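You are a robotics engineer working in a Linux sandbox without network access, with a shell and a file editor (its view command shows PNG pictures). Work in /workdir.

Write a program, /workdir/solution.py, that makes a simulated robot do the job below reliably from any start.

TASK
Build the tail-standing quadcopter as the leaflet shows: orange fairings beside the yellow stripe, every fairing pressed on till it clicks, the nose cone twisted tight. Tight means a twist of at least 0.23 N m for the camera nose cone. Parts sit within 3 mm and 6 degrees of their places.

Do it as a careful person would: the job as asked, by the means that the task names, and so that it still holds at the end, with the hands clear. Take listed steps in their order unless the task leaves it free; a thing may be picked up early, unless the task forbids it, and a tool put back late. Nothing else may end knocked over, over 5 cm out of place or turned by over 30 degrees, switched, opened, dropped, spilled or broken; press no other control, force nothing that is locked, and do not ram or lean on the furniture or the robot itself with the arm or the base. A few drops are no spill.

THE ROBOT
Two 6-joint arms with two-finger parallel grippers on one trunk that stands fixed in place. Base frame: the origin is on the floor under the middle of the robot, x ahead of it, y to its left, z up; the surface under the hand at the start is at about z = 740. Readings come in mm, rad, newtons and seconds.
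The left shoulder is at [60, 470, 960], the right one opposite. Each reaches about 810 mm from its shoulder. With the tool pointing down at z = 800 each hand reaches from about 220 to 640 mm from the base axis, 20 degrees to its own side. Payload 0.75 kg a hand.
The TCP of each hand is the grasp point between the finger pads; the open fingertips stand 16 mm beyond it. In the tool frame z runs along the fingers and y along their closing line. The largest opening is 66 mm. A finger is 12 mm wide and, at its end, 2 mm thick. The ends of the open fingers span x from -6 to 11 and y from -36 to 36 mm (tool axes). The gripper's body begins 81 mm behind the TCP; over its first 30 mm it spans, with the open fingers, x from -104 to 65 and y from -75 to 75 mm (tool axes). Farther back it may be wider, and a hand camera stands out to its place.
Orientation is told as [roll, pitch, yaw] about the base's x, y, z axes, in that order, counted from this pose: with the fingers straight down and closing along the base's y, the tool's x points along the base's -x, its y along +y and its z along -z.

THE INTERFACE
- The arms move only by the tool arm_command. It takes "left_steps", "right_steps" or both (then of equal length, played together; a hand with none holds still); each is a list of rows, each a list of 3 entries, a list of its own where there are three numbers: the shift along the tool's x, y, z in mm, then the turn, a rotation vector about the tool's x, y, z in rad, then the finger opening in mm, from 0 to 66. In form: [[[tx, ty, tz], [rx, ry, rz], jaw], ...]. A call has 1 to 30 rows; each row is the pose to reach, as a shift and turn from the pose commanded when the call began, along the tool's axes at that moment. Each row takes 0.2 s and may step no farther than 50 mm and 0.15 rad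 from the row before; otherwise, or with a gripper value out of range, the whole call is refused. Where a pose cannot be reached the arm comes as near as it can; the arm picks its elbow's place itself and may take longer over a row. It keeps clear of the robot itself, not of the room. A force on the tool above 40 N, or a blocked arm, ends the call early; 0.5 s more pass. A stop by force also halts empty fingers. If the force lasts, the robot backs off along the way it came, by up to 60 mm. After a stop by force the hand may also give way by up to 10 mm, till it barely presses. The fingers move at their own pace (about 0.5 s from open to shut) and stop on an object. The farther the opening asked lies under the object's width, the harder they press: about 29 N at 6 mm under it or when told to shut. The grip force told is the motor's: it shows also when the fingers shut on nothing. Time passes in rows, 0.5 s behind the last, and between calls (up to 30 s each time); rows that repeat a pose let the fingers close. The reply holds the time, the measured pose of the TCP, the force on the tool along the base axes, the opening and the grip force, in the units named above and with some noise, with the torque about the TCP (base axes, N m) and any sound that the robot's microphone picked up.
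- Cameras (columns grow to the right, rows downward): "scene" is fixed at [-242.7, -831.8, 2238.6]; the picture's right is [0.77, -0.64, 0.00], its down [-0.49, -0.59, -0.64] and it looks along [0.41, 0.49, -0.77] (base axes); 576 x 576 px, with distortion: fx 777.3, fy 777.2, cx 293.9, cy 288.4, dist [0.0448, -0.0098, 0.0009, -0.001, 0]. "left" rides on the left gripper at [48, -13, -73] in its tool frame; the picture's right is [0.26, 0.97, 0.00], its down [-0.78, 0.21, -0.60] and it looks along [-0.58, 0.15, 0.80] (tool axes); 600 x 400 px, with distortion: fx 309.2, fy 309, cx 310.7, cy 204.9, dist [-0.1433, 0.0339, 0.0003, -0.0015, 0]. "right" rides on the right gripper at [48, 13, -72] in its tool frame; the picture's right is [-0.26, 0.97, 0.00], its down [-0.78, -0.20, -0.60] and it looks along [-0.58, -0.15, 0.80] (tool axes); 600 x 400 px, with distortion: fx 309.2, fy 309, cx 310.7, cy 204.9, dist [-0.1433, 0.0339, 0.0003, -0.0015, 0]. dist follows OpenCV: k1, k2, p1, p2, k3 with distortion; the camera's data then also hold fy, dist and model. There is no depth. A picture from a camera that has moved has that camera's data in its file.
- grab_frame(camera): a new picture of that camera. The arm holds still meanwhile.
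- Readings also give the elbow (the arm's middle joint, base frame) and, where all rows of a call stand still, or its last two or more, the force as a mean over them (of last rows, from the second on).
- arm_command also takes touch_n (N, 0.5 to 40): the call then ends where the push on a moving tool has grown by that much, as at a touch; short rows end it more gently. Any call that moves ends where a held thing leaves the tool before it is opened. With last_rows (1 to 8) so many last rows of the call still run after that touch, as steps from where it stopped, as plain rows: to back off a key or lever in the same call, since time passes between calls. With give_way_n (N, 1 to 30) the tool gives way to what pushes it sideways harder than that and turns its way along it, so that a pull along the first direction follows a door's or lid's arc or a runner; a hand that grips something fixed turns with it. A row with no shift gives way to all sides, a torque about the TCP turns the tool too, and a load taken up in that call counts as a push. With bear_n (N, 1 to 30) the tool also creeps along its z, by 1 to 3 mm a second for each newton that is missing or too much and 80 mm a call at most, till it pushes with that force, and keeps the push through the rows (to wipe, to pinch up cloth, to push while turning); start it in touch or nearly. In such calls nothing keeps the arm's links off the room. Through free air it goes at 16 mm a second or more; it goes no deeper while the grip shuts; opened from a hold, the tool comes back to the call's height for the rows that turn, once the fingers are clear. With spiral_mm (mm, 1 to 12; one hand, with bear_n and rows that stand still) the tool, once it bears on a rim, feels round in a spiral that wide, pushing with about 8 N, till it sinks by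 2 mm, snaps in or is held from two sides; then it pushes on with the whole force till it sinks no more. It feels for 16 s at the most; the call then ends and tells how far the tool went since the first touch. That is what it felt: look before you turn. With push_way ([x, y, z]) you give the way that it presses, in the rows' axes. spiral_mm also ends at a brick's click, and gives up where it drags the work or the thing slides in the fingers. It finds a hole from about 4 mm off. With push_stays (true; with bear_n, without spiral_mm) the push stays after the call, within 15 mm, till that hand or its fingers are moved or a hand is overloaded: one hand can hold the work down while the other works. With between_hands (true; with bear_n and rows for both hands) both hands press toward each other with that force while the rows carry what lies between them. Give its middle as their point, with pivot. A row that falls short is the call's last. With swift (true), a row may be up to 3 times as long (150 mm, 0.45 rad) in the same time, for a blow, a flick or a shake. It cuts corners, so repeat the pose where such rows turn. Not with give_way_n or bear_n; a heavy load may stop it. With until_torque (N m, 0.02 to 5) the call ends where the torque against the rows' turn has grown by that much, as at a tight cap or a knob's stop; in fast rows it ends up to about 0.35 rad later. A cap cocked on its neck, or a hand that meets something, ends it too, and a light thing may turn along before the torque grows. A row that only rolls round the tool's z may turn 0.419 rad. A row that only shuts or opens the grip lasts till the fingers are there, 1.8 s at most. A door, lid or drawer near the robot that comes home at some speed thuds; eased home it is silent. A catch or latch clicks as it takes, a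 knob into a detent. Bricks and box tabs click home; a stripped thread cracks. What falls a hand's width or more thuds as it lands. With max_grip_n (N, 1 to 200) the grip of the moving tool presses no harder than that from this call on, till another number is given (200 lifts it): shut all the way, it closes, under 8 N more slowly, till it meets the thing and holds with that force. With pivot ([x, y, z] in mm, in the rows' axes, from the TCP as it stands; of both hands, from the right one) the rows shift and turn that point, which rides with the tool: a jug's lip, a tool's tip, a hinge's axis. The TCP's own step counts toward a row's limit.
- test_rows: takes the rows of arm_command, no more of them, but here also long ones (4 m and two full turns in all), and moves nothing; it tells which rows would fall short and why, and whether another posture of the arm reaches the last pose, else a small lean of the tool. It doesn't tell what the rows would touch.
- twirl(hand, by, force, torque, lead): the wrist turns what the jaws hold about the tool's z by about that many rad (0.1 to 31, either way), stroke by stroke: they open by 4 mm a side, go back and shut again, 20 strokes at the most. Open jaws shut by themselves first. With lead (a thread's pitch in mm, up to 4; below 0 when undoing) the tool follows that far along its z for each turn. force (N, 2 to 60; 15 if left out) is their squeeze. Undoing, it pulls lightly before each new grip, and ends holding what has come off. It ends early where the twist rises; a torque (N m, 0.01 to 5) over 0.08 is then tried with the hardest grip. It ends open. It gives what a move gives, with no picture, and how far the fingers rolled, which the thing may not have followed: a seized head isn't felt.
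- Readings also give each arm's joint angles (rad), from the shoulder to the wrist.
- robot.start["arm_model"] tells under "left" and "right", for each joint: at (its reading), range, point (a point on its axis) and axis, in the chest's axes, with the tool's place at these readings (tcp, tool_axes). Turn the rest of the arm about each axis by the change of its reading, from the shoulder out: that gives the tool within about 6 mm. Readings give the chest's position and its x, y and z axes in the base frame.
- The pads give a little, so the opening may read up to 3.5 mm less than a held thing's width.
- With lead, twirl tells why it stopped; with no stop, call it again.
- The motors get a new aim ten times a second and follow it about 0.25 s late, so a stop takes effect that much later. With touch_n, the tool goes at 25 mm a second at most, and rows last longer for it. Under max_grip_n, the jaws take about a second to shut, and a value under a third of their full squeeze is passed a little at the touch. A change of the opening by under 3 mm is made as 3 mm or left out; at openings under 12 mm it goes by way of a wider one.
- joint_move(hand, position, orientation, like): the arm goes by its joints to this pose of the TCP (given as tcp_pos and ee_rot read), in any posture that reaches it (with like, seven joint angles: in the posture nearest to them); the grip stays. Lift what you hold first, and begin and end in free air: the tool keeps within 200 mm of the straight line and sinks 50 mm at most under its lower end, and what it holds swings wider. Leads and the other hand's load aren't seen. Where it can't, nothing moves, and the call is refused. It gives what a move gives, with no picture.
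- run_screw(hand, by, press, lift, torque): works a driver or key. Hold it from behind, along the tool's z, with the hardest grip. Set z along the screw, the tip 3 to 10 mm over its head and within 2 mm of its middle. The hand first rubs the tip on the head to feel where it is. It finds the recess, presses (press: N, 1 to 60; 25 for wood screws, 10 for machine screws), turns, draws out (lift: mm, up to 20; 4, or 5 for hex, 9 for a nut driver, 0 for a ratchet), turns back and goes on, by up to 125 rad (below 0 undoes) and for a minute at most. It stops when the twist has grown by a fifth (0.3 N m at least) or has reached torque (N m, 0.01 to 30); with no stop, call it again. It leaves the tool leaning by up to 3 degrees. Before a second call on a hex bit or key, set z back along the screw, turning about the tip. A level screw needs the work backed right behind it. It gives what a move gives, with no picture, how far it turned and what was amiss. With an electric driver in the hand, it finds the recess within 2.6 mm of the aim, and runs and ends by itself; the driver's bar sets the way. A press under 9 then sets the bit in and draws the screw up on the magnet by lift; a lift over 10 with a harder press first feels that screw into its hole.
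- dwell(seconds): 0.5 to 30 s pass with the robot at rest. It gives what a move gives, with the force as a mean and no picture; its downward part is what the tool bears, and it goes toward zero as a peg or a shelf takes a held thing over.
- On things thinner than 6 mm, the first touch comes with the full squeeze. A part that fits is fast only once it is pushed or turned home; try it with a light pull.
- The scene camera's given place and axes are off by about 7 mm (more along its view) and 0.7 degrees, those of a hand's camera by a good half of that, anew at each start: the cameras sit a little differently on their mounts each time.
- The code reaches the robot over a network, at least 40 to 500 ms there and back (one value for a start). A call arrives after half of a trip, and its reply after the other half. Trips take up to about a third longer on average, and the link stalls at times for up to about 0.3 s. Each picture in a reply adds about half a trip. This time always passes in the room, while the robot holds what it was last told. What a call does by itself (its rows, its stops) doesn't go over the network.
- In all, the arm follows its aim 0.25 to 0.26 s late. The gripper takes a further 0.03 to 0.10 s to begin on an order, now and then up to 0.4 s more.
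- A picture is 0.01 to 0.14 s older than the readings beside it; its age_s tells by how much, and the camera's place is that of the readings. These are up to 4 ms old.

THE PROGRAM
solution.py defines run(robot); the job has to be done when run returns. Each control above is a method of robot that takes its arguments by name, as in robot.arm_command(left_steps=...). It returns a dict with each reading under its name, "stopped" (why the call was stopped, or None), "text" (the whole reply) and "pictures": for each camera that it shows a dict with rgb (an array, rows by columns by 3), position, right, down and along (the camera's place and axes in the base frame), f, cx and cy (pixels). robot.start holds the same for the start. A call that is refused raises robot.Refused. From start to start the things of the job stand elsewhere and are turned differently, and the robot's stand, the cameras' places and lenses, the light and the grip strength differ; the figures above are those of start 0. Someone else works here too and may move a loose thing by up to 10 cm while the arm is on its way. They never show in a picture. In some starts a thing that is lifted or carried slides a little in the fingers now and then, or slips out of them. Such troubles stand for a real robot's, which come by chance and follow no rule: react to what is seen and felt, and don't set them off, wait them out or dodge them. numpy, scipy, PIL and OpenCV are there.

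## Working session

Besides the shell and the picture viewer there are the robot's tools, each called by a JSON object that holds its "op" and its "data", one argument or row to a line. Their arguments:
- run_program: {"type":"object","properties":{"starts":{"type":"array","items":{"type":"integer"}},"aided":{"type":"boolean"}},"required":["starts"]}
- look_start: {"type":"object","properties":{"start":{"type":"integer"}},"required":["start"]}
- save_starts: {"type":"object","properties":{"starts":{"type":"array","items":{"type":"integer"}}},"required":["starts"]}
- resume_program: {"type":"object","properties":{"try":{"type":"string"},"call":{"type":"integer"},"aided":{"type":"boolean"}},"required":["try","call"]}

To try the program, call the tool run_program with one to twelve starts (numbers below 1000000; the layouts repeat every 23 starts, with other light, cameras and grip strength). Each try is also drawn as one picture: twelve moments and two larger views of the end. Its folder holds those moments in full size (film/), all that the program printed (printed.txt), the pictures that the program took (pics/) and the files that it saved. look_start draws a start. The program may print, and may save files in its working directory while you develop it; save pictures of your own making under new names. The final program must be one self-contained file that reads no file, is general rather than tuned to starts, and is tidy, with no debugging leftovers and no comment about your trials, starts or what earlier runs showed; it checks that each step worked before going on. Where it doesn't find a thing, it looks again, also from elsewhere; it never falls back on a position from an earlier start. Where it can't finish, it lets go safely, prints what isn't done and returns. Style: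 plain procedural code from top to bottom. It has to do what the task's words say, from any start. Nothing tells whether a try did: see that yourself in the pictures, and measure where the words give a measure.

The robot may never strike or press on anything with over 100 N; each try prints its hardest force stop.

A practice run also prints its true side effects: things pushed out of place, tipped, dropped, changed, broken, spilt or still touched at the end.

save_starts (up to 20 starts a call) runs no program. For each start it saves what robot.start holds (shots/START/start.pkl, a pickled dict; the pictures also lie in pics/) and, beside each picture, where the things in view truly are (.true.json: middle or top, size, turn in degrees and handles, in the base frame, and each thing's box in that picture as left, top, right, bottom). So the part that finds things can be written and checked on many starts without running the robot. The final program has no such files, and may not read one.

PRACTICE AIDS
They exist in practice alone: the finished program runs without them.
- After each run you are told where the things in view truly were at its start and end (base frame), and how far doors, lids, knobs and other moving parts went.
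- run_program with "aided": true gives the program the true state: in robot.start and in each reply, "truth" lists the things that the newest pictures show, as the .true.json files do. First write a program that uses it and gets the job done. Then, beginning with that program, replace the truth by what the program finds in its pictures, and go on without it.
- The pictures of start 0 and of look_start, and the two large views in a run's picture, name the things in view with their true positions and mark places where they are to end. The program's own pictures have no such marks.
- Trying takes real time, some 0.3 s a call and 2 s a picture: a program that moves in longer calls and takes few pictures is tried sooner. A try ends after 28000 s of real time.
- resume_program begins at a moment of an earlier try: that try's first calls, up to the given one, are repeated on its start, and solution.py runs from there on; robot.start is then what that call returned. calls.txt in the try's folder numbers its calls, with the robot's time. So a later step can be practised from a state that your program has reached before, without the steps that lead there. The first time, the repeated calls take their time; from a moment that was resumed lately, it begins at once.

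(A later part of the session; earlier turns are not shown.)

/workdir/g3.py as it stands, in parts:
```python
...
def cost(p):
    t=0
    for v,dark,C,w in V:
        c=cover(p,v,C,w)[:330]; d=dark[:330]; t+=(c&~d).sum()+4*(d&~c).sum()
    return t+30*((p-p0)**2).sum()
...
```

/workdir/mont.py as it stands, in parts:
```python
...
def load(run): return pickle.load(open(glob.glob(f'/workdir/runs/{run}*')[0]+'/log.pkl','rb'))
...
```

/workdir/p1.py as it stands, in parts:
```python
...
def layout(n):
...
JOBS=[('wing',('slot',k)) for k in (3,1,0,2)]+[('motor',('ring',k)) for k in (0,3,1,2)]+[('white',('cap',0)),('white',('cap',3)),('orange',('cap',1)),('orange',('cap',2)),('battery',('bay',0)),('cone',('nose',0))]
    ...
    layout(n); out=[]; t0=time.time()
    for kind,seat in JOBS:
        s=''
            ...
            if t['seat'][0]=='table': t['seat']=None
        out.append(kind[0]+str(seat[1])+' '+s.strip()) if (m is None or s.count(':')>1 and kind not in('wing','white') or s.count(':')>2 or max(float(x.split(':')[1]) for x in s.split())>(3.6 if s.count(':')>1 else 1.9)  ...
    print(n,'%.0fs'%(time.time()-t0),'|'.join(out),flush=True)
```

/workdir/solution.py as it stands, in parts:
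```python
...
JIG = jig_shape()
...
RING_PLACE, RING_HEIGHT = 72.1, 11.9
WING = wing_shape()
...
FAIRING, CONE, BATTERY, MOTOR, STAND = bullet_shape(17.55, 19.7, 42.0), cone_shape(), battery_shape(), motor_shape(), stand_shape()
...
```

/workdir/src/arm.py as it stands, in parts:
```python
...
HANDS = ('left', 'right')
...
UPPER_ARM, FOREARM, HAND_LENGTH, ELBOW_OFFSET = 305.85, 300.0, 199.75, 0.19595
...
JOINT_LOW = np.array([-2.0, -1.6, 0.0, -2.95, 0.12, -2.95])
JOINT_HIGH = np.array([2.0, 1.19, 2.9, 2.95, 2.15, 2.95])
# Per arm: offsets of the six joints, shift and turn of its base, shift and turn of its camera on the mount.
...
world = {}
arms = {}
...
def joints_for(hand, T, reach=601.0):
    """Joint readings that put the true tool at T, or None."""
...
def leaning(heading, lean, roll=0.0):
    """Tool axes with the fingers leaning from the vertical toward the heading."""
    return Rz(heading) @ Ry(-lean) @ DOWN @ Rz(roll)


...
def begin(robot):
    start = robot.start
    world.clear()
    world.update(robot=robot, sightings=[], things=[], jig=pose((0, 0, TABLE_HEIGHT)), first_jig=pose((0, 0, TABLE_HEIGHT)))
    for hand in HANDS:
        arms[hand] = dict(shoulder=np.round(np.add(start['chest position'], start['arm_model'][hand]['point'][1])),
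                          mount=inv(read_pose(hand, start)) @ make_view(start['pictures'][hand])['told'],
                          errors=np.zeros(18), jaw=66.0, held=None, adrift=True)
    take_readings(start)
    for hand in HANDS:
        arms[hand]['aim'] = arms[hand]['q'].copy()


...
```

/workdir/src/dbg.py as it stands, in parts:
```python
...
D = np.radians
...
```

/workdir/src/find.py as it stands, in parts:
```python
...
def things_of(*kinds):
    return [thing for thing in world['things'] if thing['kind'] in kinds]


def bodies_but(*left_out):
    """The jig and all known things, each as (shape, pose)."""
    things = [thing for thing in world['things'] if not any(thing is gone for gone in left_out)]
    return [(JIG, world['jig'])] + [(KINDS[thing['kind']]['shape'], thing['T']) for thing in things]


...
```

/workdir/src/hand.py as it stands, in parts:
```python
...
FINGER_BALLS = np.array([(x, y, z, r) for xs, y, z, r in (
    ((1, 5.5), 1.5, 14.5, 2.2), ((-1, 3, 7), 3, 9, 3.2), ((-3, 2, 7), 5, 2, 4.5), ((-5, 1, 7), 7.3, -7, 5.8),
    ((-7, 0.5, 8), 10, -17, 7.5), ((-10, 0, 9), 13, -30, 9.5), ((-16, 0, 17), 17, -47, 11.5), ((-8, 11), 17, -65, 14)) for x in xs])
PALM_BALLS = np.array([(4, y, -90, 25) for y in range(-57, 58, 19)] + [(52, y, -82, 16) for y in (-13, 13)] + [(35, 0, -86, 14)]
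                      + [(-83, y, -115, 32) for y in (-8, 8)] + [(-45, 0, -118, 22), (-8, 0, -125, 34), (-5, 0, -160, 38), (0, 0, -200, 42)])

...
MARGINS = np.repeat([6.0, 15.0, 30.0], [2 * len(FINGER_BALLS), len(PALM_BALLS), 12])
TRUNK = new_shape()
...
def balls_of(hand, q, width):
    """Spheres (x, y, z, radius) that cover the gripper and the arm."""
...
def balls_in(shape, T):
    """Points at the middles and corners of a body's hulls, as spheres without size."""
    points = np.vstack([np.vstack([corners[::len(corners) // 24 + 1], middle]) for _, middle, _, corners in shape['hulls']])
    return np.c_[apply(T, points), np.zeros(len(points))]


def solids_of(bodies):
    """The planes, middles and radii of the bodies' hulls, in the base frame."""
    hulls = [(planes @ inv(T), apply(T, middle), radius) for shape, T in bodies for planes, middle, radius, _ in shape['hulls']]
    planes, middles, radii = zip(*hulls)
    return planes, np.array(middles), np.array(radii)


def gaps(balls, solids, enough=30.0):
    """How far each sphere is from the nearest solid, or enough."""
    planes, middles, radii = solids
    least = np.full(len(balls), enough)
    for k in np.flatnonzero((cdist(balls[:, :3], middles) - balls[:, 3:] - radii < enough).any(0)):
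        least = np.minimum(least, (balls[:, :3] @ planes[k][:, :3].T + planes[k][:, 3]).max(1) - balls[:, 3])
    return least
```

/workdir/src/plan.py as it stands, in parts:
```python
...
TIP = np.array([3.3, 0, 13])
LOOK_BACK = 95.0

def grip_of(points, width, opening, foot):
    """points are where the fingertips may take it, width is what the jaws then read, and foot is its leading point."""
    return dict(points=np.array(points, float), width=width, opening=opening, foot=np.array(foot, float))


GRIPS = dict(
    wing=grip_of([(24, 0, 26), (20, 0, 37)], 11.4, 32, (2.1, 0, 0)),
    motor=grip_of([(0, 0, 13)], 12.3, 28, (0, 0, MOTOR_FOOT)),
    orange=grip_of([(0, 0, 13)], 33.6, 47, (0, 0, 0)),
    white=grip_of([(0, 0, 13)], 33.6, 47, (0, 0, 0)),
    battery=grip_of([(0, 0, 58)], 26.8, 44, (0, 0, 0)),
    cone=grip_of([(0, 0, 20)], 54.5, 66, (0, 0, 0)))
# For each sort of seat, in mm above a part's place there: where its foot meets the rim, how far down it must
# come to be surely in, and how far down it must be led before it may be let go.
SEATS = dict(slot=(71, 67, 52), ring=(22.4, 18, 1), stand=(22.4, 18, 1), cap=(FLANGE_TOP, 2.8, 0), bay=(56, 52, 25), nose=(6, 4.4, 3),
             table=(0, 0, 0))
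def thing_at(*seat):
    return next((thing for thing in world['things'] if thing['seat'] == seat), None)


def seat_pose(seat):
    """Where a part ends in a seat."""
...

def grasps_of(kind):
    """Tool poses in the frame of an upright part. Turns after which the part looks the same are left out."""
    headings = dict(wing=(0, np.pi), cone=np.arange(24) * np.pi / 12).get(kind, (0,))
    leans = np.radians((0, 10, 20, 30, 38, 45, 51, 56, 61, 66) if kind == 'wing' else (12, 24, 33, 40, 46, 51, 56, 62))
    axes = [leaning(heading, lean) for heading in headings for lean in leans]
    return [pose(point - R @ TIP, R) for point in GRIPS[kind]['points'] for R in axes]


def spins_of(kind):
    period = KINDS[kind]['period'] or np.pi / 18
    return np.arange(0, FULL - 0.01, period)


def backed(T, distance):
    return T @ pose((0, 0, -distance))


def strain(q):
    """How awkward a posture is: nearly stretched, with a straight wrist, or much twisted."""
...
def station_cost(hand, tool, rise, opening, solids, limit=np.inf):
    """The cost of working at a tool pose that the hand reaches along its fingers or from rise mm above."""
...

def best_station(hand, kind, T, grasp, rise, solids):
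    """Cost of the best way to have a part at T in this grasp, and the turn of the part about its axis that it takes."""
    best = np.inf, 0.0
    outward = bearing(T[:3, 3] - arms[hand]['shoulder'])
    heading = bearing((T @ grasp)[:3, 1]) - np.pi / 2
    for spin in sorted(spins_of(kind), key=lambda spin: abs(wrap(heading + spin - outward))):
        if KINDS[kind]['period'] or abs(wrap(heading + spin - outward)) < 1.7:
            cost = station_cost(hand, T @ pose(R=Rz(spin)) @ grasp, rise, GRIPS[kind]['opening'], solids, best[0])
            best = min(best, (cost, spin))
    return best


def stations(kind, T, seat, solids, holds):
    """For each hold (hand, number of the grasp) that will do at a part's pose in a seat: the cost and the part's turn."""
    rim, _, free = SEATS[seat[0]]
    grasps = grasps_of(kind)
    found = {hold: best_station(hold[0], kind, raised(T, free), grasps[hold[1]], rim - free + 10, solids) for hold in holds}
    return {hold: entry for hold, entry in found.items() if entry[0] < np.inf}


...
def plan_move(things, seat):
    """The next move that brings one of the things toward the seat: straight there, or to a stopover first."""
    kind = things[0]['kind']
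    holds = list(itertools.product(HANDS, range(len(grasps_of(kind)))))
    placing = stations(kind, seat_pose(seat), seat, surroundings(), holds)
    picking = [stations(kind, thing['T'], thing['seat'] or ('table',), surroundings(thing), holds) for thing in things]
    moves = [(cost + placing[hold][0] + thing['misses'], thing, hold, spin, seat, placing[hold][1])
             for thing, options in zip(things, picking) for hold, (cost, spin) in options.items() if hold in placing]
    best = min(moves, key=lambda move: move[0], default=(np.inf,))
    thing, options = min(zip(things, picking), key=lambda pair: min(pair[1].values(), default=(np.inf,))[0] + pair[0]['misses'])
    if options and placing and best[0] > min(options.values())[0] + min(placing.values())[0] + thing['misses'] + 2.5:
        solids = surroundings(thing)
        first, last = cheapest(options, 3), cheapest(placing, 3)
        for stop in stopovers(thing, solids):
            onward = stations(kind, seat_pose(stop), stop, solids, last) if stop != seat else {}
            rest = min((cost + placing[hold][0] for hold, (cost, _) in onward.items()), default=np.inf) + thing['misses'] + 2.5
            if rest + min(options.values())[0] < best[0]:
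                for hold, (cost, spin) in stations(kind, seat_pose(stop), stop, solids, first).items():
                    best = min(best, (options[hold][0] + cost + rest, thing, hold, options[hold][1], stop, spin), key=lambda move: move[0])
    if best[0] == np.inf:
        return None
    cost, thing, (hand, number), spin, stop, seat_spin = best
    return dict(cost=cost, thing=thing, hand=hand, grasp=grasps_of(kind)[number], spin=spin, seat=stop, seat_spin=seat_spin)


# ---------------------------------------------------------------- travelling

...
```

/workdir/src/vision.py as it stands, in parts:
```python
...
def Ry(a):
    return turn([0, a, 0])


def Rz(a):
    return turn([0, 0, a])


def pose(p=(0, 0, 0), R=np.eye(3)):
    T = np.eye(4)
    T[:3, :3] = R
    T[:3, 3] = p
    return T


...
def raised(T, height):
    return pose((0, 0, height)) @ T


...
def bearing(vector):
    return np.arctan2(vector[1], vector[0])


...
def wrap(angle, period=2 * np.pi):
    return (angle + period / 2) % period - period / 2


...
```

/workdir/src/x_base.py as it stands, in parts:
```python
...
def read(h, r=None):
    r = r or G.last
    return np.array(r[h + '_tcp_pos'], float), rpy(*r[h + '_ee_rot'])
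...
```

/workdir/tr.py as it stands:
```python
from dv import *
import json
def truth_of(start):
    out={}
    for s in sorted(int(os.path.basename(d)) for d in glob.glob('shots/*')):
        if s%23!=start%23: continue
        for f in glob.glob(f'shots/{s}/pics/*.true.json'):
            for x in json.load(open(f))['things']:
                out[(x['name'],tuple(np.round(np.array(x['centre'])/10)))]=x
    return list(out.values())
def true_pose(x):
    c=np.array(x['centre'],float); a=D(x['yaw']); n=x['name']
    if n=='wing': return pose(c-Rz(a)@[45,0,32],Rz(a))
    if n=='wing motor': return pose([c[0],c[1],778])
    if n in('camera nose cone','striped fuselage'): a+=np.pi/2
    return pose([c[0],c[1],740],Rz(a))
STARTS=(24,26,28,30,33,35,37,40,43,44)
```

```bash
cd /workdir && cat > p3.py <<'E'
from p1 import *
def diag(kind,T,seat,thing,top=3):
    rim,_,free=SEATS[seat[0]]; rows=[]; B=bodies_but(thing); names=['jig']+[t['kind'] for t in world['things'] if t is not thing]; S=[solids_of([b]) for b in B]; al=solids_of(B)
    for h in HANDS:
        for g in grasps_of(kind):
            for sp in spins_of(kind):
                tool=raised(T,free)@pose(R=Rz(sp))@g; q=joints_for(h,tool,605.8)
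                if q is None or joints_for(h,raised(tool,rim-free+10),605.8) is None: continue
                span=np.linalg.norm(raised(tool,rim-free+10)[:3,3]-HAND_LENGTH*tool[:3,2]-arms[h]['shoulder']); w=(9,)
                for d in (0,25,55,95):
                    qq=joints_for(h,backed(tool,d),605.8)
                    if qq is None: w=(-9,d,'ik',0,0); break
                    b=balls_of(h,qq,GRIPS[kind]['opening']); gp=gaps(b,al); tb=b[:,2]-b[:,3]-740+0.2*MARGINS; r=np.minimum(gp,tb)/MARGINS; k=r.argmin()
                    if r[k]<w[0]: w=(r[k],d,'table' if tb[k]<gp[k] else names[int(np.argmin([gaps(b[k:k+1],s)[0] for s in S]))],k,min(gp[k],tb[k]))
                rows.append((min(w[0],0.25+(602.5-span)/10),h,np.degrees(np.arccos(-g[2,2])),np.degrees(bearing(tool[:3,1]))-90,span,q[4],w))
    for r in sorted(rows,key=lambda r:-r[0])[:top]: print('   %s lean %.0f head %.0f span %.0f q4 %.2f'%r[1:6],'room %.2f back %d %s ball %d gap %.1f'%r[6])
if __name__=='__main__':
  for n,kind,gone in ((6,'battery',1),(21,'battery',1),(12,'cone',2),(16,'cone',2),(18,'cone',2),(2,'orange',0),(15,'white',0),(15,'orange',0),(17,'white',0)):
    layout(n); world['things']=[t for t in world['things'] if t['kind'] not in ['wing','motor']+[[],['white','orange'],['white','orange','battery']][gone]]
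    for t in things_of(kind):
        print(n,kind,t['T'][:2,3],np.degrees(bearing(t['T'][:3,0])).round(),[(u['kind'][0],tuple(int(a) for a in (u['T']-t['T'])[:2,3])) for u in world['things'] if u is not t and np.linalg.norm((u['T']-t['T'])[:2,3])<130]); diag(kind,t['T'],('table',),t,2)
  layout(3)
  for k,t in enumerate(things_of('wing')): t['seat']=('slot',k); t['T']=seat_pose(t['seat'])
  print('ring0'); diag('motor',seat_pose(('ring',0)),('ring',0),None,5)
E
python3 p3.py
```

```text
nostand 6 4
6 battery [680. -55.] -67.0 []
   right lean 51 head 23 span 587 q4 0.44 room -0.10 back 0 jig ball 52 gap -1.6
   right lean 56 head 23 span 576 q4 0.30 room -0.72 back 0 jig ball 52 gap -10.8
21 battery [692. -82.] -24.0 []
12 cone [ 745. -180.] -12.0 []
16 cone [ 753. -171.] 25.0 []
18 cone [ 763. -230.] -7.0 []
2 orange [610. -89.] -12.0 [('b', (42, -105))]
   right lean 40 head 78 span 580 q4 0.88 room -0.48 back 0 battery ball 44 gap -7.1
   right lean 56 head 8 span 525 q4 0.50 room -0.48 back 0 jig ball 50 gap -7.2
2 orange [ 507. -242.] 9.0 [('w', (5, 63)), ('w', (-20, -70))]
   right lean 12 head 9 span 463 q4 0.67 room 1.00 back 0 jig ball 60 gap 30.0
   right lean 12 head 19 span 461 q4 0.65 room 1.00 back 0 jig ball 60 gap 30.0
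nostand 15 4
15 white [ 654. -122.] 3.0 [('b', (-16, -53)), ('o', (-17, 69)), ('o', (-81, -101))]
   right lean 40 head 63 span 581 q4 0.75 room -0.63 back 0 battery ball 43 gap -3.8
   right lean 56 head 63 span 555 q4 0.62 room -0.80 back 25 orange ball 52 gap -12.0
15 white [ 639. -361.] 34.0 [('c', (49, 101))]
   right lean 12 head 34 span 552 q4 0.96 room 1.00 back 0 jig ball 60 gap 30.0
   right lean 12 head 44 span 555 q4 0.99 room 1.00 back 0 jig ball 60 gap 30.0
nostand 15 4
15 orange [637. -53.] -34.0 [('b', (1, -122)), ('w', (17, -69))]
   right lean 40 head 36 span 579 q4 0.50 room -0.60 back 25 jig ball 9 gap -3.6
   right lean 62 head 26 span 538 q4 0.27 room -0.69 back 0 jig ball 50 gap -10.4
15 orange [ 573. -223.] 16.0 [('b', (65, 48)), ('w', (81, 101)), ('c', (115, -37))]
   right lean 12 head 16 span 529 q4 0.85 room 1.00 back 0 jig ball 60 gap 30.0
   right lean 12 head 26 span 528 q4 0.85 room 1.00 back 0 jig ball 60 gap 30.0
17 white [ 660. -210.] -25.0 [('b', (6, -64)), ('o', (-60, -67))]
   right lean 33 head 5 span 548 q4 0.57 room 0.16 back 25 jig ball 19 gap 1.0
   right lean 24 head -5 span 582 q4 0.93 room -0.10 back 0 jig ball 52 gap -1.5
17 white [ 635. -376.] 29.0 [('b', (31, 102)), ('o', (-35, 99)), ('o', (-106, -53))]
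   right lean 12 head 29 span 544 q4 0.92 room 1.00 back 0 jig ball 60 gap 30.0
   right lean 12 head 39 span 548 q4 0.95 room 1.00 back 0 jig ball 60 gap 30.0
ring0
   left lean 62 head -75 span 581 q4 0.67 room 0.24 back 0 wing ball 22 gap 1.5
   left lean 56 head -75 span 590 q4 0.72 room 0.23 back 0 wing ball 22 gap 1.4
   left lean 62 head -65 span 562 q4 0.44 room 0.02 back 0 wing ball 24 gap 0.1
   left lean 56 head -65 span 573 q4 0.49 room -0.06 back 0 wing ball 24 gap -0.4
   left lean 51 head -65 span 584 q4 0.59 room -0.13 back 0 wing ball 24 gap -0.8
```

```bash
cd /workdir && python3 - <<'E'
import pickle
s=pickle.load(open('shots/0/start.pkl','rb')); print(s['arm_model']['right']['range'], s['arm_model']['left']['range'])
s=open('/workdir/src/hand.py').read()
s=s.replace("""PALM_BALLS = np.array([(4, y, -90, 25) for y in range(-57, 58, 19)] + [(52, y, -82, 16) for y in (-13, 13)] + [(35, 0, -86, 14)]
""","""PALM_BALLS = np.array([(x, y, -92, 17) for x in (-3, 11) for y in range(-60, 61, 20)]
                      + [(x, y, -82, 14) for x in (35, 52) for y in (-14, 0, 14)]
""")
open('/workdir/src/hand.py','w').write(s)
E
```

```text
[[-3.05433, 3.05433], [-1.81514, 1.22173], [0.0, 0.0], [0.03491, 3.10669], [-3.05433, 3.05433], [-1.8326, 2.19911], [-3.05433, 3.05433]] [[-3.05433, 3.05433], [-1.81514, 1.22173], [0.0, 0.0], [0.03491, 3.10669], [-3.05433, 3.05433], [-1.8326, 2.19911], [-3.05433, 3.05433]]
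```

```bash
cd /workdir && python3 - <<'E'
s=open('/workdir/src/arm.py').read().replace("2.0, 1.19, 2.9","2.0, 1.215, 2.9"); open('/workdir/src/arm.py','w').write(s)
s=open('/workdir/src/plan.py').read()
a=s.index('def grip_of'); b=s.index('# For each sort')
s=s[:a]+'''def grip_of(points, width, opening, foot):
    """points are where the fingertips may take it, each with a cost; width is what the jaws then read; foot is its leading point."""
    return dict(points=np.array(points, float), width=width, opening=opening, foot=np.array(foot, float))


GRIPS = dict(
    wing=grip_of([(24, 0, 26, 0), (20, 0, 37, 0.4)], 11.4, 32, (2.1, 0, 0)),
    motor=grip_of([(0, 0, 13, 0)], 12.3, 26, (0, 0, MOTOR_FOOT)),
    orange=grip_of([(0, 0, 14, 0), (0, 0, 23, 1)], 33.6, 47, (0, 0, 0)),
    white=grip_of([(0, 0, 14, 0), (0, 0, 23, 1)], 33.6, 47, (0, 0, 0)),
    battery=grip_of([(0, 0, 58, 0), (0, 0, 66, 1)], 26.8, 44, (0, 0, 0)),
    cone=grip_of([(0, 0, 22, 0), (0, 0, 33, 1), (0, 0, 43, 3)], 54.5, 66, (0, 0, 0)))
'''+s[b:]
a=s.index('def grasps_of'); b=s.index('def spins_of')
s=s[:a]+'''def grasps_of(kind):
    """Tool poses in the frame of an upright part, each with a cost. Turns after which the part looks the same are left out."""
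    headings = dict(wing=(0, np.pi), cone=np.arange(24) * np.pi / 12, battery=(0, -0.3, 0.3)).get(kind, (0,))
    leans = np.radians((0, 10, 20, 30, 38, 45, 51, 56, 61, 66) if kind == 'wing' else (12, 24, 33, 40, 46, 51, 56, 62, 68))
    axes = [(leaning(heading, lean), 3.0 * (kind == 'battery' and heading != 0)) for heading in headings for lean in leans]
    return [(pose(point[:3] - R @ TIP, R), point[3] + askew) for point in GRIPS[kind]['points'] for R, askew in axes]


'''+s[b:]
s=s.replace('''def backed(T, distance):
    return T @ pose((0, 0, -distance))
''','''def backed(T, distance):
    """A tool pose drawn back along the fingers; a hand that leans far is righted a little on the way."""
    lean = np.arccos(np.clip(-T[2, 2], -1, 1))
    return T @ pose((0, 0, -distance), Ry(0.45 * max(lean - 0.45, 0) * distance / LOOK_BACK))
''')
s=s.replace("""best_station(hold[0], kind, raised(T, free), grasps[hold[1]], rim - free + 10, solids) for hold in holds}
    return {hold: entry for hold, entry in found.items() if entry[0] < np.inf}""","""best_station(hold[0], kind, raised(T, free), grasps[hold[1]][0], rim - free + 10, solids) for hold in holds}
    return {hold: (cost + grasps[hold[1]][1], spin) for hold, (cost, spin) in found.items() if cost < np.inf}""")
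s=s.replace("grasp=grasps_of(kind)[number],","grasp=grasps_of(kind)[number][0],")
open('/workdir/src/plan.py','w').write(s)
s=open('p3.py').read().replace("for g in grasps_of(kind):","for g,_ in grasps_of(kind):"); open('p3.py','w').write(s)
s=open('p1.py').read().replace(">(3.6 if s.count(':')>1 else 1.9)",">(4.6 if s.count(':')>1 else 2.8)"); open('p1.py','w').write(s)
E
(python3 p1.py 0 1 2 3 4 5 6 7 8 9 10 11 > /tmp/a.txt &  python3 p1.py 12 13 14 15 16 17 18 19 20 21 22 > /tmp/b.txt; wait); cat /tmp/a.txt /tmp/b.txt | grep -v nostand; python3 p3.py | grep -v "room 1.00\|nostand"
```

```text
0 8s 
1 7s 
2 7s o2 FAIL
3 9s m0 r12:5.2 l62:2.6|w0 r12:5.9 l56:2.4
4 7s 
5 7s 
6 7s b0 FAIL
7 8s 
8 11s c0 r40:3.3 r33:0.2
9 7s 
10 9s m0 r12:4.0 l62:1.5
11 8s 
12 13s c0 r56:6.1 l33:0.8
13 9s m0 r12:4.0 l62:1.5
14 7s 
15 6s w3 FAIL|o2 FAIL
16 11s c0 r62:8.3
17 7s m0 r12:5.2 l62:2.6|w0 r12:5.9 l56:2.4|w3 FAIL
18 7s c0 r56:3.2
19 8s m0 l68:3.2
20 7s m0 r12:4.0 l62:1.5
21 12s b0 r51:7.0
22 16s m0 r12:4.0 l62:1.5|b0 r56:4.2 r33:0.2|c0 r62:3.3
6 battery [680. -55.] -67.0 []
21 battery [692. -82.] -24.0 []
12 cone [ 745. -180.] -12.0 []
16 cone [ 753. -171.] 25.0 []
18 cone [ 763. -230.] -7.0 []
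2 orange [610. -89.] -12.0 [('b', (42, -105))]
   right lean 40 head 78 span 579 q4 0.89 room 0.03 back 0 jig ball 5 gap 0.2
   right lean 46 head 78 span 570 q4 0.83 room -0.01 back 0 battery ball 51 gap -0.2
2 orange [ 507. -242.] 9.0 [('w', (5, 63)), ('w', (-20, -70))]
15 white [ 654. -122.] 3.0 [('b', (-16, -53)), ('o', (-17, 69)), ('o', (-81, -101))]
   right lean 56 head 73 span 576 q4 0.83 room -0.24 back 0 battery ball 47 gap -3.7
   right lean 51 head 73 span 581 q4 0.84 room -0.42 back 0 battery ball 54 gap -6.3
15 white [ 639. -361.] 34.0 [('c', (49, 101))]
15 orange [637. -53.] -34.0 [('b', (1, -122)), ('w', (17, -69))]
   right lean 62 head 26 span 537 q4 0.27 room -0.38 back 0 jig ball 50 gap -5.7
   right lean 62 head 26 span 536 q4 0.26 room -0.38 back 0 jig ball 50 gap -5.7
15 orange [ 573. -223.] 16.0 [('b', (65, 48)), ('w', (81, 101)), ('c', (115, -37))]
17 white [ 660. -210.] -25.0 [('b', (6, -64)), ('o', (-60, -67))]
   right lean 24 head -15 span 591 q4 1.05 room 0.70 back 0 jig ball 61 gap 10.5
   right lean 24 head -5 span 582 q4 0.94 room 0.67 back 0 battery ball 39 gap 4.0
17 white [ 635. -376.] 29.0 [('b', (31, 102)), ('o', (-35, 99)), ('o', (-106, -53))]
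ring0
   left lean 68 head -75 span 574 q4 0.67 room 0.40 back 0 wing ball 22 gap 2.4
   left lean 62 head -75 span 581 q4 0.67 room 0.39 back 0 wing ball 22 gap 2.3
   left lean 56 head -75 span 590 q4 0.72 room 0.35 back 0 wing ball 24 gap 2.1
   left lean 51 head -75 span 600 q4 0.82 room 0.27 back 0 wing ball 24 gap 1.6
   left lean 68 head -65 span 554 q4 0.46 room 0.13 back 0 wing ball 24 gap 0.8
```

```bash
cd /workdir && python3 - <<'E'
s=open('/workdir/src/plan.py').read()
a=s.index('def grip_of'); b=s.index('# For each sort')
s=s[:a]+'''def grip_of(points, width, openings, foot):
    """points are where the fingertips may take a part, each with a cost. width is what the jaws then read, openings are
    the roomy and the tight one to come with, and foot is the point that leads into its seat."""
    return dict(points=np.array(points, float), width=width, openings=openings, foot=np.array(foot, float))


GRIPS = dict(
    wing=grip_of([(24, 0, 26, 0), (20, 0, 37, 0.4)], 11.4, (32, 21), (2.1, 0, 0)),
    motor=grip_of([(0, 0, 13, 0)], 12.3, (27, 20), (0, 0, MOTOR_FOOT)),
    orange=grip_of([(0, 0, 14, 0), (0, 0, 23, 1)], 33.6, (48, 41), (0, 0, 0)),
    white=grip_of([(0, 0, 14, 0), (0, 0, 23, 1)], 33.6, (48, 41), (0, 0, 0)),
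    battery=grip_of([(0, 0, 58, 0), (0, 0, 66, 1)], 26.8, (46, 39), (0, 0, 0)),
    cone=grip_of([(0, 0, 22, 0), (0, 0, 33, 1), (0, 0, 43, 3)], 54.5, (66, 62), (0, 0, 0)))
'''+s[b:]
a=s.index('def best_station'); b=s.index('# ---------------------------------------------------------------- travelling')
s=s[:a]+'''def best_station(hand, kind, T, grasp, rise, solids, tight):
    """The best way to have a part at T in this grasp: its cost, the turn of the part about its axis, and the jaws' opening."""
    best = np.inf, 0.0, 66
    outward = bearing(T[:3, 3] - arms[hand]['shoulder'])
    heading = bearing((T @ grasp)[:3, 1]) - np.pi / 2
    for spin in sorted(spins_of(kind), key=lambda spin: abs(wrap(heading + spin - outward))):
        if KINDS[kind]['period'] or abs(wrap(heading + spin - outward)) < 1.7:
            for opening, extra in zip(GRIPS[kind]['openings'], (0, tight)):
                if extra < best[0]:
                    cost = station_cost(hand, T @ pose(R=Rz(spin)) @ grasp, rise, opening, solids, best[0] - extra)
                    best = min(best, (cost + extra, spin, opening))
    return best


def stations(kind, T, seat, solids, holds=None, tight=1.0):
    """The best station for each hold (hand, number of the grasp) that will do for a part's pose in a seat."""
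    rim, _, free = SEATS[seat[0]]
    grasps = GRASPS[kind]
    found = {}
    for hand, number in holds or itertools.product(HANDS, range(len(grasps))):
        if np.linalg.norm(T[:3, 3] - arms[hand]['shoulder']) < 850:
            cost, spin, opening = best_station(hand, kind, raised(T, free), grasps[number][0], rim - free + 10, solids, tight)
            if cost < np.inf:
                found[hand, number] = cost + grasps[number][1], spin, opening
    return found


def least_cost(options):
    return min(options.values(), default=(np.inf,))[0]


def surroundings(*left_out, more=()):
    return solids_of(bodies_but(*left_out) + [(TRUNK, pose())] + list(more))


def pickings(thing, solids):
    return stations(thing['kind'], thing['T'], thing['seat'] or ('table',), solids)


def stopovers(thing, solids):
    """Free seats in which a part may wait for another grasp, each with a cost for nearness to other things."""
    kind = thing['kind']
    if kind == 'motor':
        seats = [('ring', k) for k in range(4) if thing_at('slot', k)] + [('stand', k) for k in range(4) if things_of('stand')]
        return [(seat, 0.0) for seat in seats if not thing_at(*seat)]
    period = KINDS[kind]['period']
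    found = []
    for x, y in itertools.product(range(295, 600, 55), range(-480, 481, 60)):
        for yaw in np.arange(0, period - 0.01, np.pi / 6) if period else [0.0]:
            seat = 'table', (x, y, yaw)
            room = gaps(balls_in(KINDS[kind]['shape'], seat_pose(seat)), solids, 70.0).min()
            if room > 22:
                found.append((seat, ((70 - room) / 45) ** 2))
    return found


def cheapest(options, count):
    """The cheapest few holds of each hand."""
    ranked = sorted(options, key=options.get)
    return [hold for hand in HANDS for hold in [hold for hold in ranked if hold[0] == hand][:count]]


def move_of(cost, thing, hold, pick, seat, place):
    return dict(cost=cost + thing['misses'], thing=thing, hand=hold[0], grasp=GRASPS[thing['kind']][hold[1]][0],
                pick=pick[1:], seat=seat, place=place[1:])


def cheapest_move(moves):
    return min(moves, key=lambda move: move['cost'], default=None)


def plan_stopover(thing, picking, onward, future=()):
    """The best move to a stopover from which one of the onward holds, each with its further cost, can take the part."""
    kind, solids, later = thing['kind'], surroundings(thing), surroundings(thing, more=future)
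    first, best = cheapest(picking, 3), None
    for stop, nearness in stopovers(thing, later):
        taking = stations(kind, seat_pose(stop), stop, later, list(onward))
        rest = nearness + min((entry[0] + onward[hold] for hold, entry in taking.items()), default=np.inf)
        if rest + least_cost(picking) + thing['misses'] < (best['cost'] - 0.05 if best else np.inf):
            putting = stations(kind, seat_pose(stop), stop, solids, first)
            best = cheapest_move([best] * bool(best) + [move_of(picking[hold][0] + entry[0] + rest, thing, hold, picking[hold], stop, entry)
                                                        for hold, entry in putting.items()])
    return best


def plan_move(things, seat):
    """The next move that brings one of the things toward the seat: straight there, or to a stopover first."""
    placing = stations(things[0]['kind'], seat_pose(seat), seat, surroundings(), tight=0.3)
    picks = [(thing, pickings(thing, surroundings(thing))) for thing in things]
    best = cheapest_move(move_of(entry[0] + placing[hold][0], thing, hold, entry, seat, placing[hold])
                         for thing, picking in picks for hold, entry in picking.items() if hold in placing)
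    thing, picking = min(picks, key=lambda pick: least_cost(pick[1]) + pick[0]['misses'])
    if least_cost(picking) + thing['misses'] + least_cost(placing) + 2.5 < (best['cost'] if best else np.inf):
        detour = plan_stopover(thing, picking, {hold: placing[hold][0] + 2.5 for hold in cheapest(placing, 3)})
        best = cheapest_move(move for move in (best, detour) if move and (move is best or move['seat'] != seat))
    return best


def finished_shapes():
    """The wings and fairings as they will stand on the fuselage."""
    wings = [seat_pose(('slot', k)) for k in range(4)]
    return [(WING, T) for T in wings] + [(FAIRING, T @ pose((RING_PLACE, 0, RING_HEIGHT))) for T in wings]


def loose_parts():
    return [thing for thing in things_of(*GRIPS) if thing['seat'] is None]


def plan_clearing(thing):
    """A move that sets a shut-in part in the open or, where no hand gets at it, the neighbour that is most in the way."""
    neighbours = [near for near in loose_parts() if near is not thing and np.linalg.norm((near['T'] - thing['T'])[:3, 3]) < 170]
    neighbours.sort(key=lambda near: (least_cost(pickings(thing, surroundings(thing, near))),
                                      np.linalg.norm((near['T'] - thing['T'])[:3, 3])))
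    moves = []
    for part in [thing] + neighbours:
        picking = pickings(part, surroundings(part))
        if picking and not (moves and least_cost(picking) > moves[0]['cost'] - 2):
            easy = [number for number, (grasp, extra) in enumerate(GRASPS[part['kind']]) if extra == 0 and -0.9 < grasp[2, 2] < -0.8]
            onward = {(hand, number): 0.0 for hand in {hold[0] for hold in picking} for number in easy[::len(easy) // 4 + 1]}
            move = plan_stopover(part, picking, onward, finished_shapes())
            if move and (part is not thing or least_cost(picking) < 4):
                return move
            moves += [move] * bool(move)
    return cheapest_move(moves)


def shut_in_part():
    """A part that can hardly be picked up once the wings stand on the fuselage, the one that is easiest now."""
    costs = []
    for thing in loose_parts():
        if thing['kind'] != 'wing':
            later = least_cost(pickings(thing, surroundings(thing, more=finished_shapes())))
            now = least_cost(pickings(thing, surroundings(thing))) if later > 2.5 else later
            if later == np.inf or later > now + 1.5:
                costs.append((now, thing))
    return min(costs, key=lambda entry: entry[0], default=(0, None))[1]


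'''+s[b:]
s=s.replace('''def spins_of(kind):''','''GRASPS = {kind: grasps_of(kind) for kind in GRIPS}


def spins_of(kind):''')
open('/workdir/src/plan.py','w').write(s)
s=open('p1.py').read()
s=s.replace("    for kind,seat in JOBS:","""    for k in range(6):
        t=shut_in_part()
        if t is None: break
        m=plan_clearing(t)
        if m is None: out.append('STUCK '+t['kind']); break
        out.append('[%s: %s %s%.0f:%.1f %s]'%(t['kind'],m['thing']['kind'],m['hand'][0],np.degrees(np.arccos(-m['grasp'][2,2])),m['cost'],m['seat'][1][:2])); m['thing']['T']=seat_pose(m['seat'])
    for kind,seat in JOBS:""")
open('p1.py','w').write(s)
E
(python3 p1.py 0 1 2 3 4 5 6 7 8 9 10 11 > /tmp/a.txt &  python3 p1.py 12 13 14 15 16 17 18 19 20 21 22 > /tmp/b.txt; wait); cat /tmp/a.txt /tmp/b.txt | grep -v nostand
```

```text
0 13s 
1 11s 
2 11s o2 r40:6.2
3 13s m0 r12:4.1 l56:1.6|w0 r12:5.9 l56:2.2
4 11s 
5 11s 
6 13s [battery: battery r51:3.9 (295, 120)]
7 11s 
8 14s c0 r40:3.2 r33:0.2
9 11s 
10 13s m0 r12:4.3 l62:1.6
11 13s 
12 16s [cone: battery r24:0.2 (295, 60)]|c0 r56:5.5 r33:0.2
13 14s m0 r12:4.3 l62:1.6
14 11s 
15 15s [white: battery r24:0.2 (295, 60)]|[orange: white r33:0.4 (570, -480)]|STUCK orange|o2 FAIL
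16 14s c0 r62:8.3
17 12s [white: white r24:2.8 (295, 60)]|m0 r12:4.1 l56:1.6|w0 l56:2.9
18 11s c0 r56:3.2
19 12s m0 l62:3.0
20 12s m0 r12:4.3 l62:1.6
21 14s b0 r51:7.0
22 17s m0 r12:4.3 l62:1.6|b0 r56:4.2 r33:0.2|c0 r62:3.3
```

```bash
cd /workdir && sed -i "s/GRIPS\[kind\]\['opening'\]/GRIPS[kind]['openings'][1]/" p3.py && cat > p4.py <<'E'
from p3 import *
layout(15); t=[t for t in things_of('orange') if t['T'][0,3]>630][0]
world['things']=[u for u in world['things'] if u['kind'] not in('white','battery')]
diag('orange',t['T'],('table',),t,8)
E
python3 p4.py
```

```text
nostand 15 4
   right lean 62 head 26 span 537 q4 0.27 room -0.44 back 25 jig ball 6 gap -2.6
   right lean 62 head 26 span 536 q4 0.26 room -0.44 back 25 jig ball 6 gap -2.6
   right lean 68 head 26 span 530 q4 0.39 room -0.44 back 0 jig ball 62 gap -6.6
   right lean 56 head 26 span 546 q4 0.19 room -0.49 back 0 jig ball 50 gap -7.3
   right lean 56 head 26 span 545 q4 0.19 room -0.49 back 0 jig ball 50 gap -7.3
   right lean 40 head 26 span 581 q4 0.54 room -0.52 back 25 jig ball 50 gap -7.9
   right lean 40 head 26 span 581 q4 0.55 room -0.52 back 25 jig ball 50 gap -7.9
   right lean 46 head 26 span 566 q4 0.35 room -0.53 back 0 jig ball 57 gap -8.0
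```

```bash
cd /workdir && cat > p4.py <<'E'
from p3 import *
layout(15); t=[t for t in things_of('orange') if t['T'][0,3]>630][0]
S=solids_of([(JIG,world['jig'])])
for z in (14,23,29):
  for lean in (45,56,62,68,74):
    row=[]
    for hd in range(-10,95,7):
        R=leaning(D(hd),D(lean)); tool=pose(t['T'][:3,3]+[0,0,z]-R@TIP,R); q=joints_for('right',tool,602)
        if q is None: row.append('    -   '); continue
        b=balls_of('right',q,40); g=np.minimum(gaps(b,S),b[:,2]-b[:,3]-740); n=2*len(FINGER_BALLS); row.append('%4.0f/%-3.0f'%(g[:n].min(),g[n:].min()))
    print(z,lean,''.join(row))
print('     ',''.join('%6d  '%h for h in range(-10,95,7)))
E
python3 p4.py
```

```text
nostand 15 4
14 45     -       -       -      4/-21   3/-17  -1/-9   -3/-0   -6/0   -11/3   -13/4   -12/5      -       -       -       -   
14 56     -       -       -      4/-23   3/-18  -1/-9     -       -    -10/6   -11/8   -13/9    -7/13     -       -       -   
14 62     -       -       -      2/-27   2/-20  -1/-7   -4/-4   -7/-4  -10/2   -13/2   -12/2      -       -       -       -   
14 68     -       -       -      3/-28   3/-16  -2/-16  -4/-16    -     -9/-10 -13/-10 -13/-10    -       -       -       -   
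14 74     -       -       -       -     -0/-21  -1/-21    -       -    -10/-21 -14/-21    -       -       -       -       -   
23 45     -       -       -      4/-21   3/-17  -1/-9   -3/-0   -6/9    -9/9   -13/9   -12/9      -       -       -       -   
23 56     -       -     -3/-26   4/-26   3/-19  -1/-9     -       -     -9/6   -10/8   -13/9    -7/15     -       -       -   
23 62     -       -     -2/-26   2/-28   2/-20  -1/-7   -4/5    -7/5   -10/5   -13/11  -12/11   -8/11     -       -       -   
23 68     -       -       -      3/-28   3/-19  -2/-7   -4/-7     -     -9/-1  -13/-1  -13/-1   -7/-1     -       -       -   
23 74     -       -       -      2/-28   2/-16  -1/-16    -       -    -10/-12 -14/-12 -12/-12    -       -       -       -   
29 45     -       -       -      4/-21   3/-17  -1/-9   -3/-0   -6/9    -9/15  -13/15  -12/15     -       -       -       -   
29 56     -       -     -0/-28   4/-29   3/-19  -1/-9     -       -     -9/10  -10/10  -12/10   -7/15     -       -       -   
29 62     -       -     -2/-26   2/-28   2/-20  -1/-7   -4/5    -7/8   -10/11  -13/14  -12/15   -6/17     -       -       -   
29 68     -       -     -2/-25   2/-25   3/-19  -2/-6   -4/-1     -     -9/4   -13/5   -10/5    -7/5      -       -       -   
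29 74     -       -       -      2/-28   2/-16  -1/-12    -       -    -10/-6  -13/-6  -12/-6     -       -       -       -   
         -10      -3       4      11      18      25      32      39      46      53      60      67      74      81      88  
```

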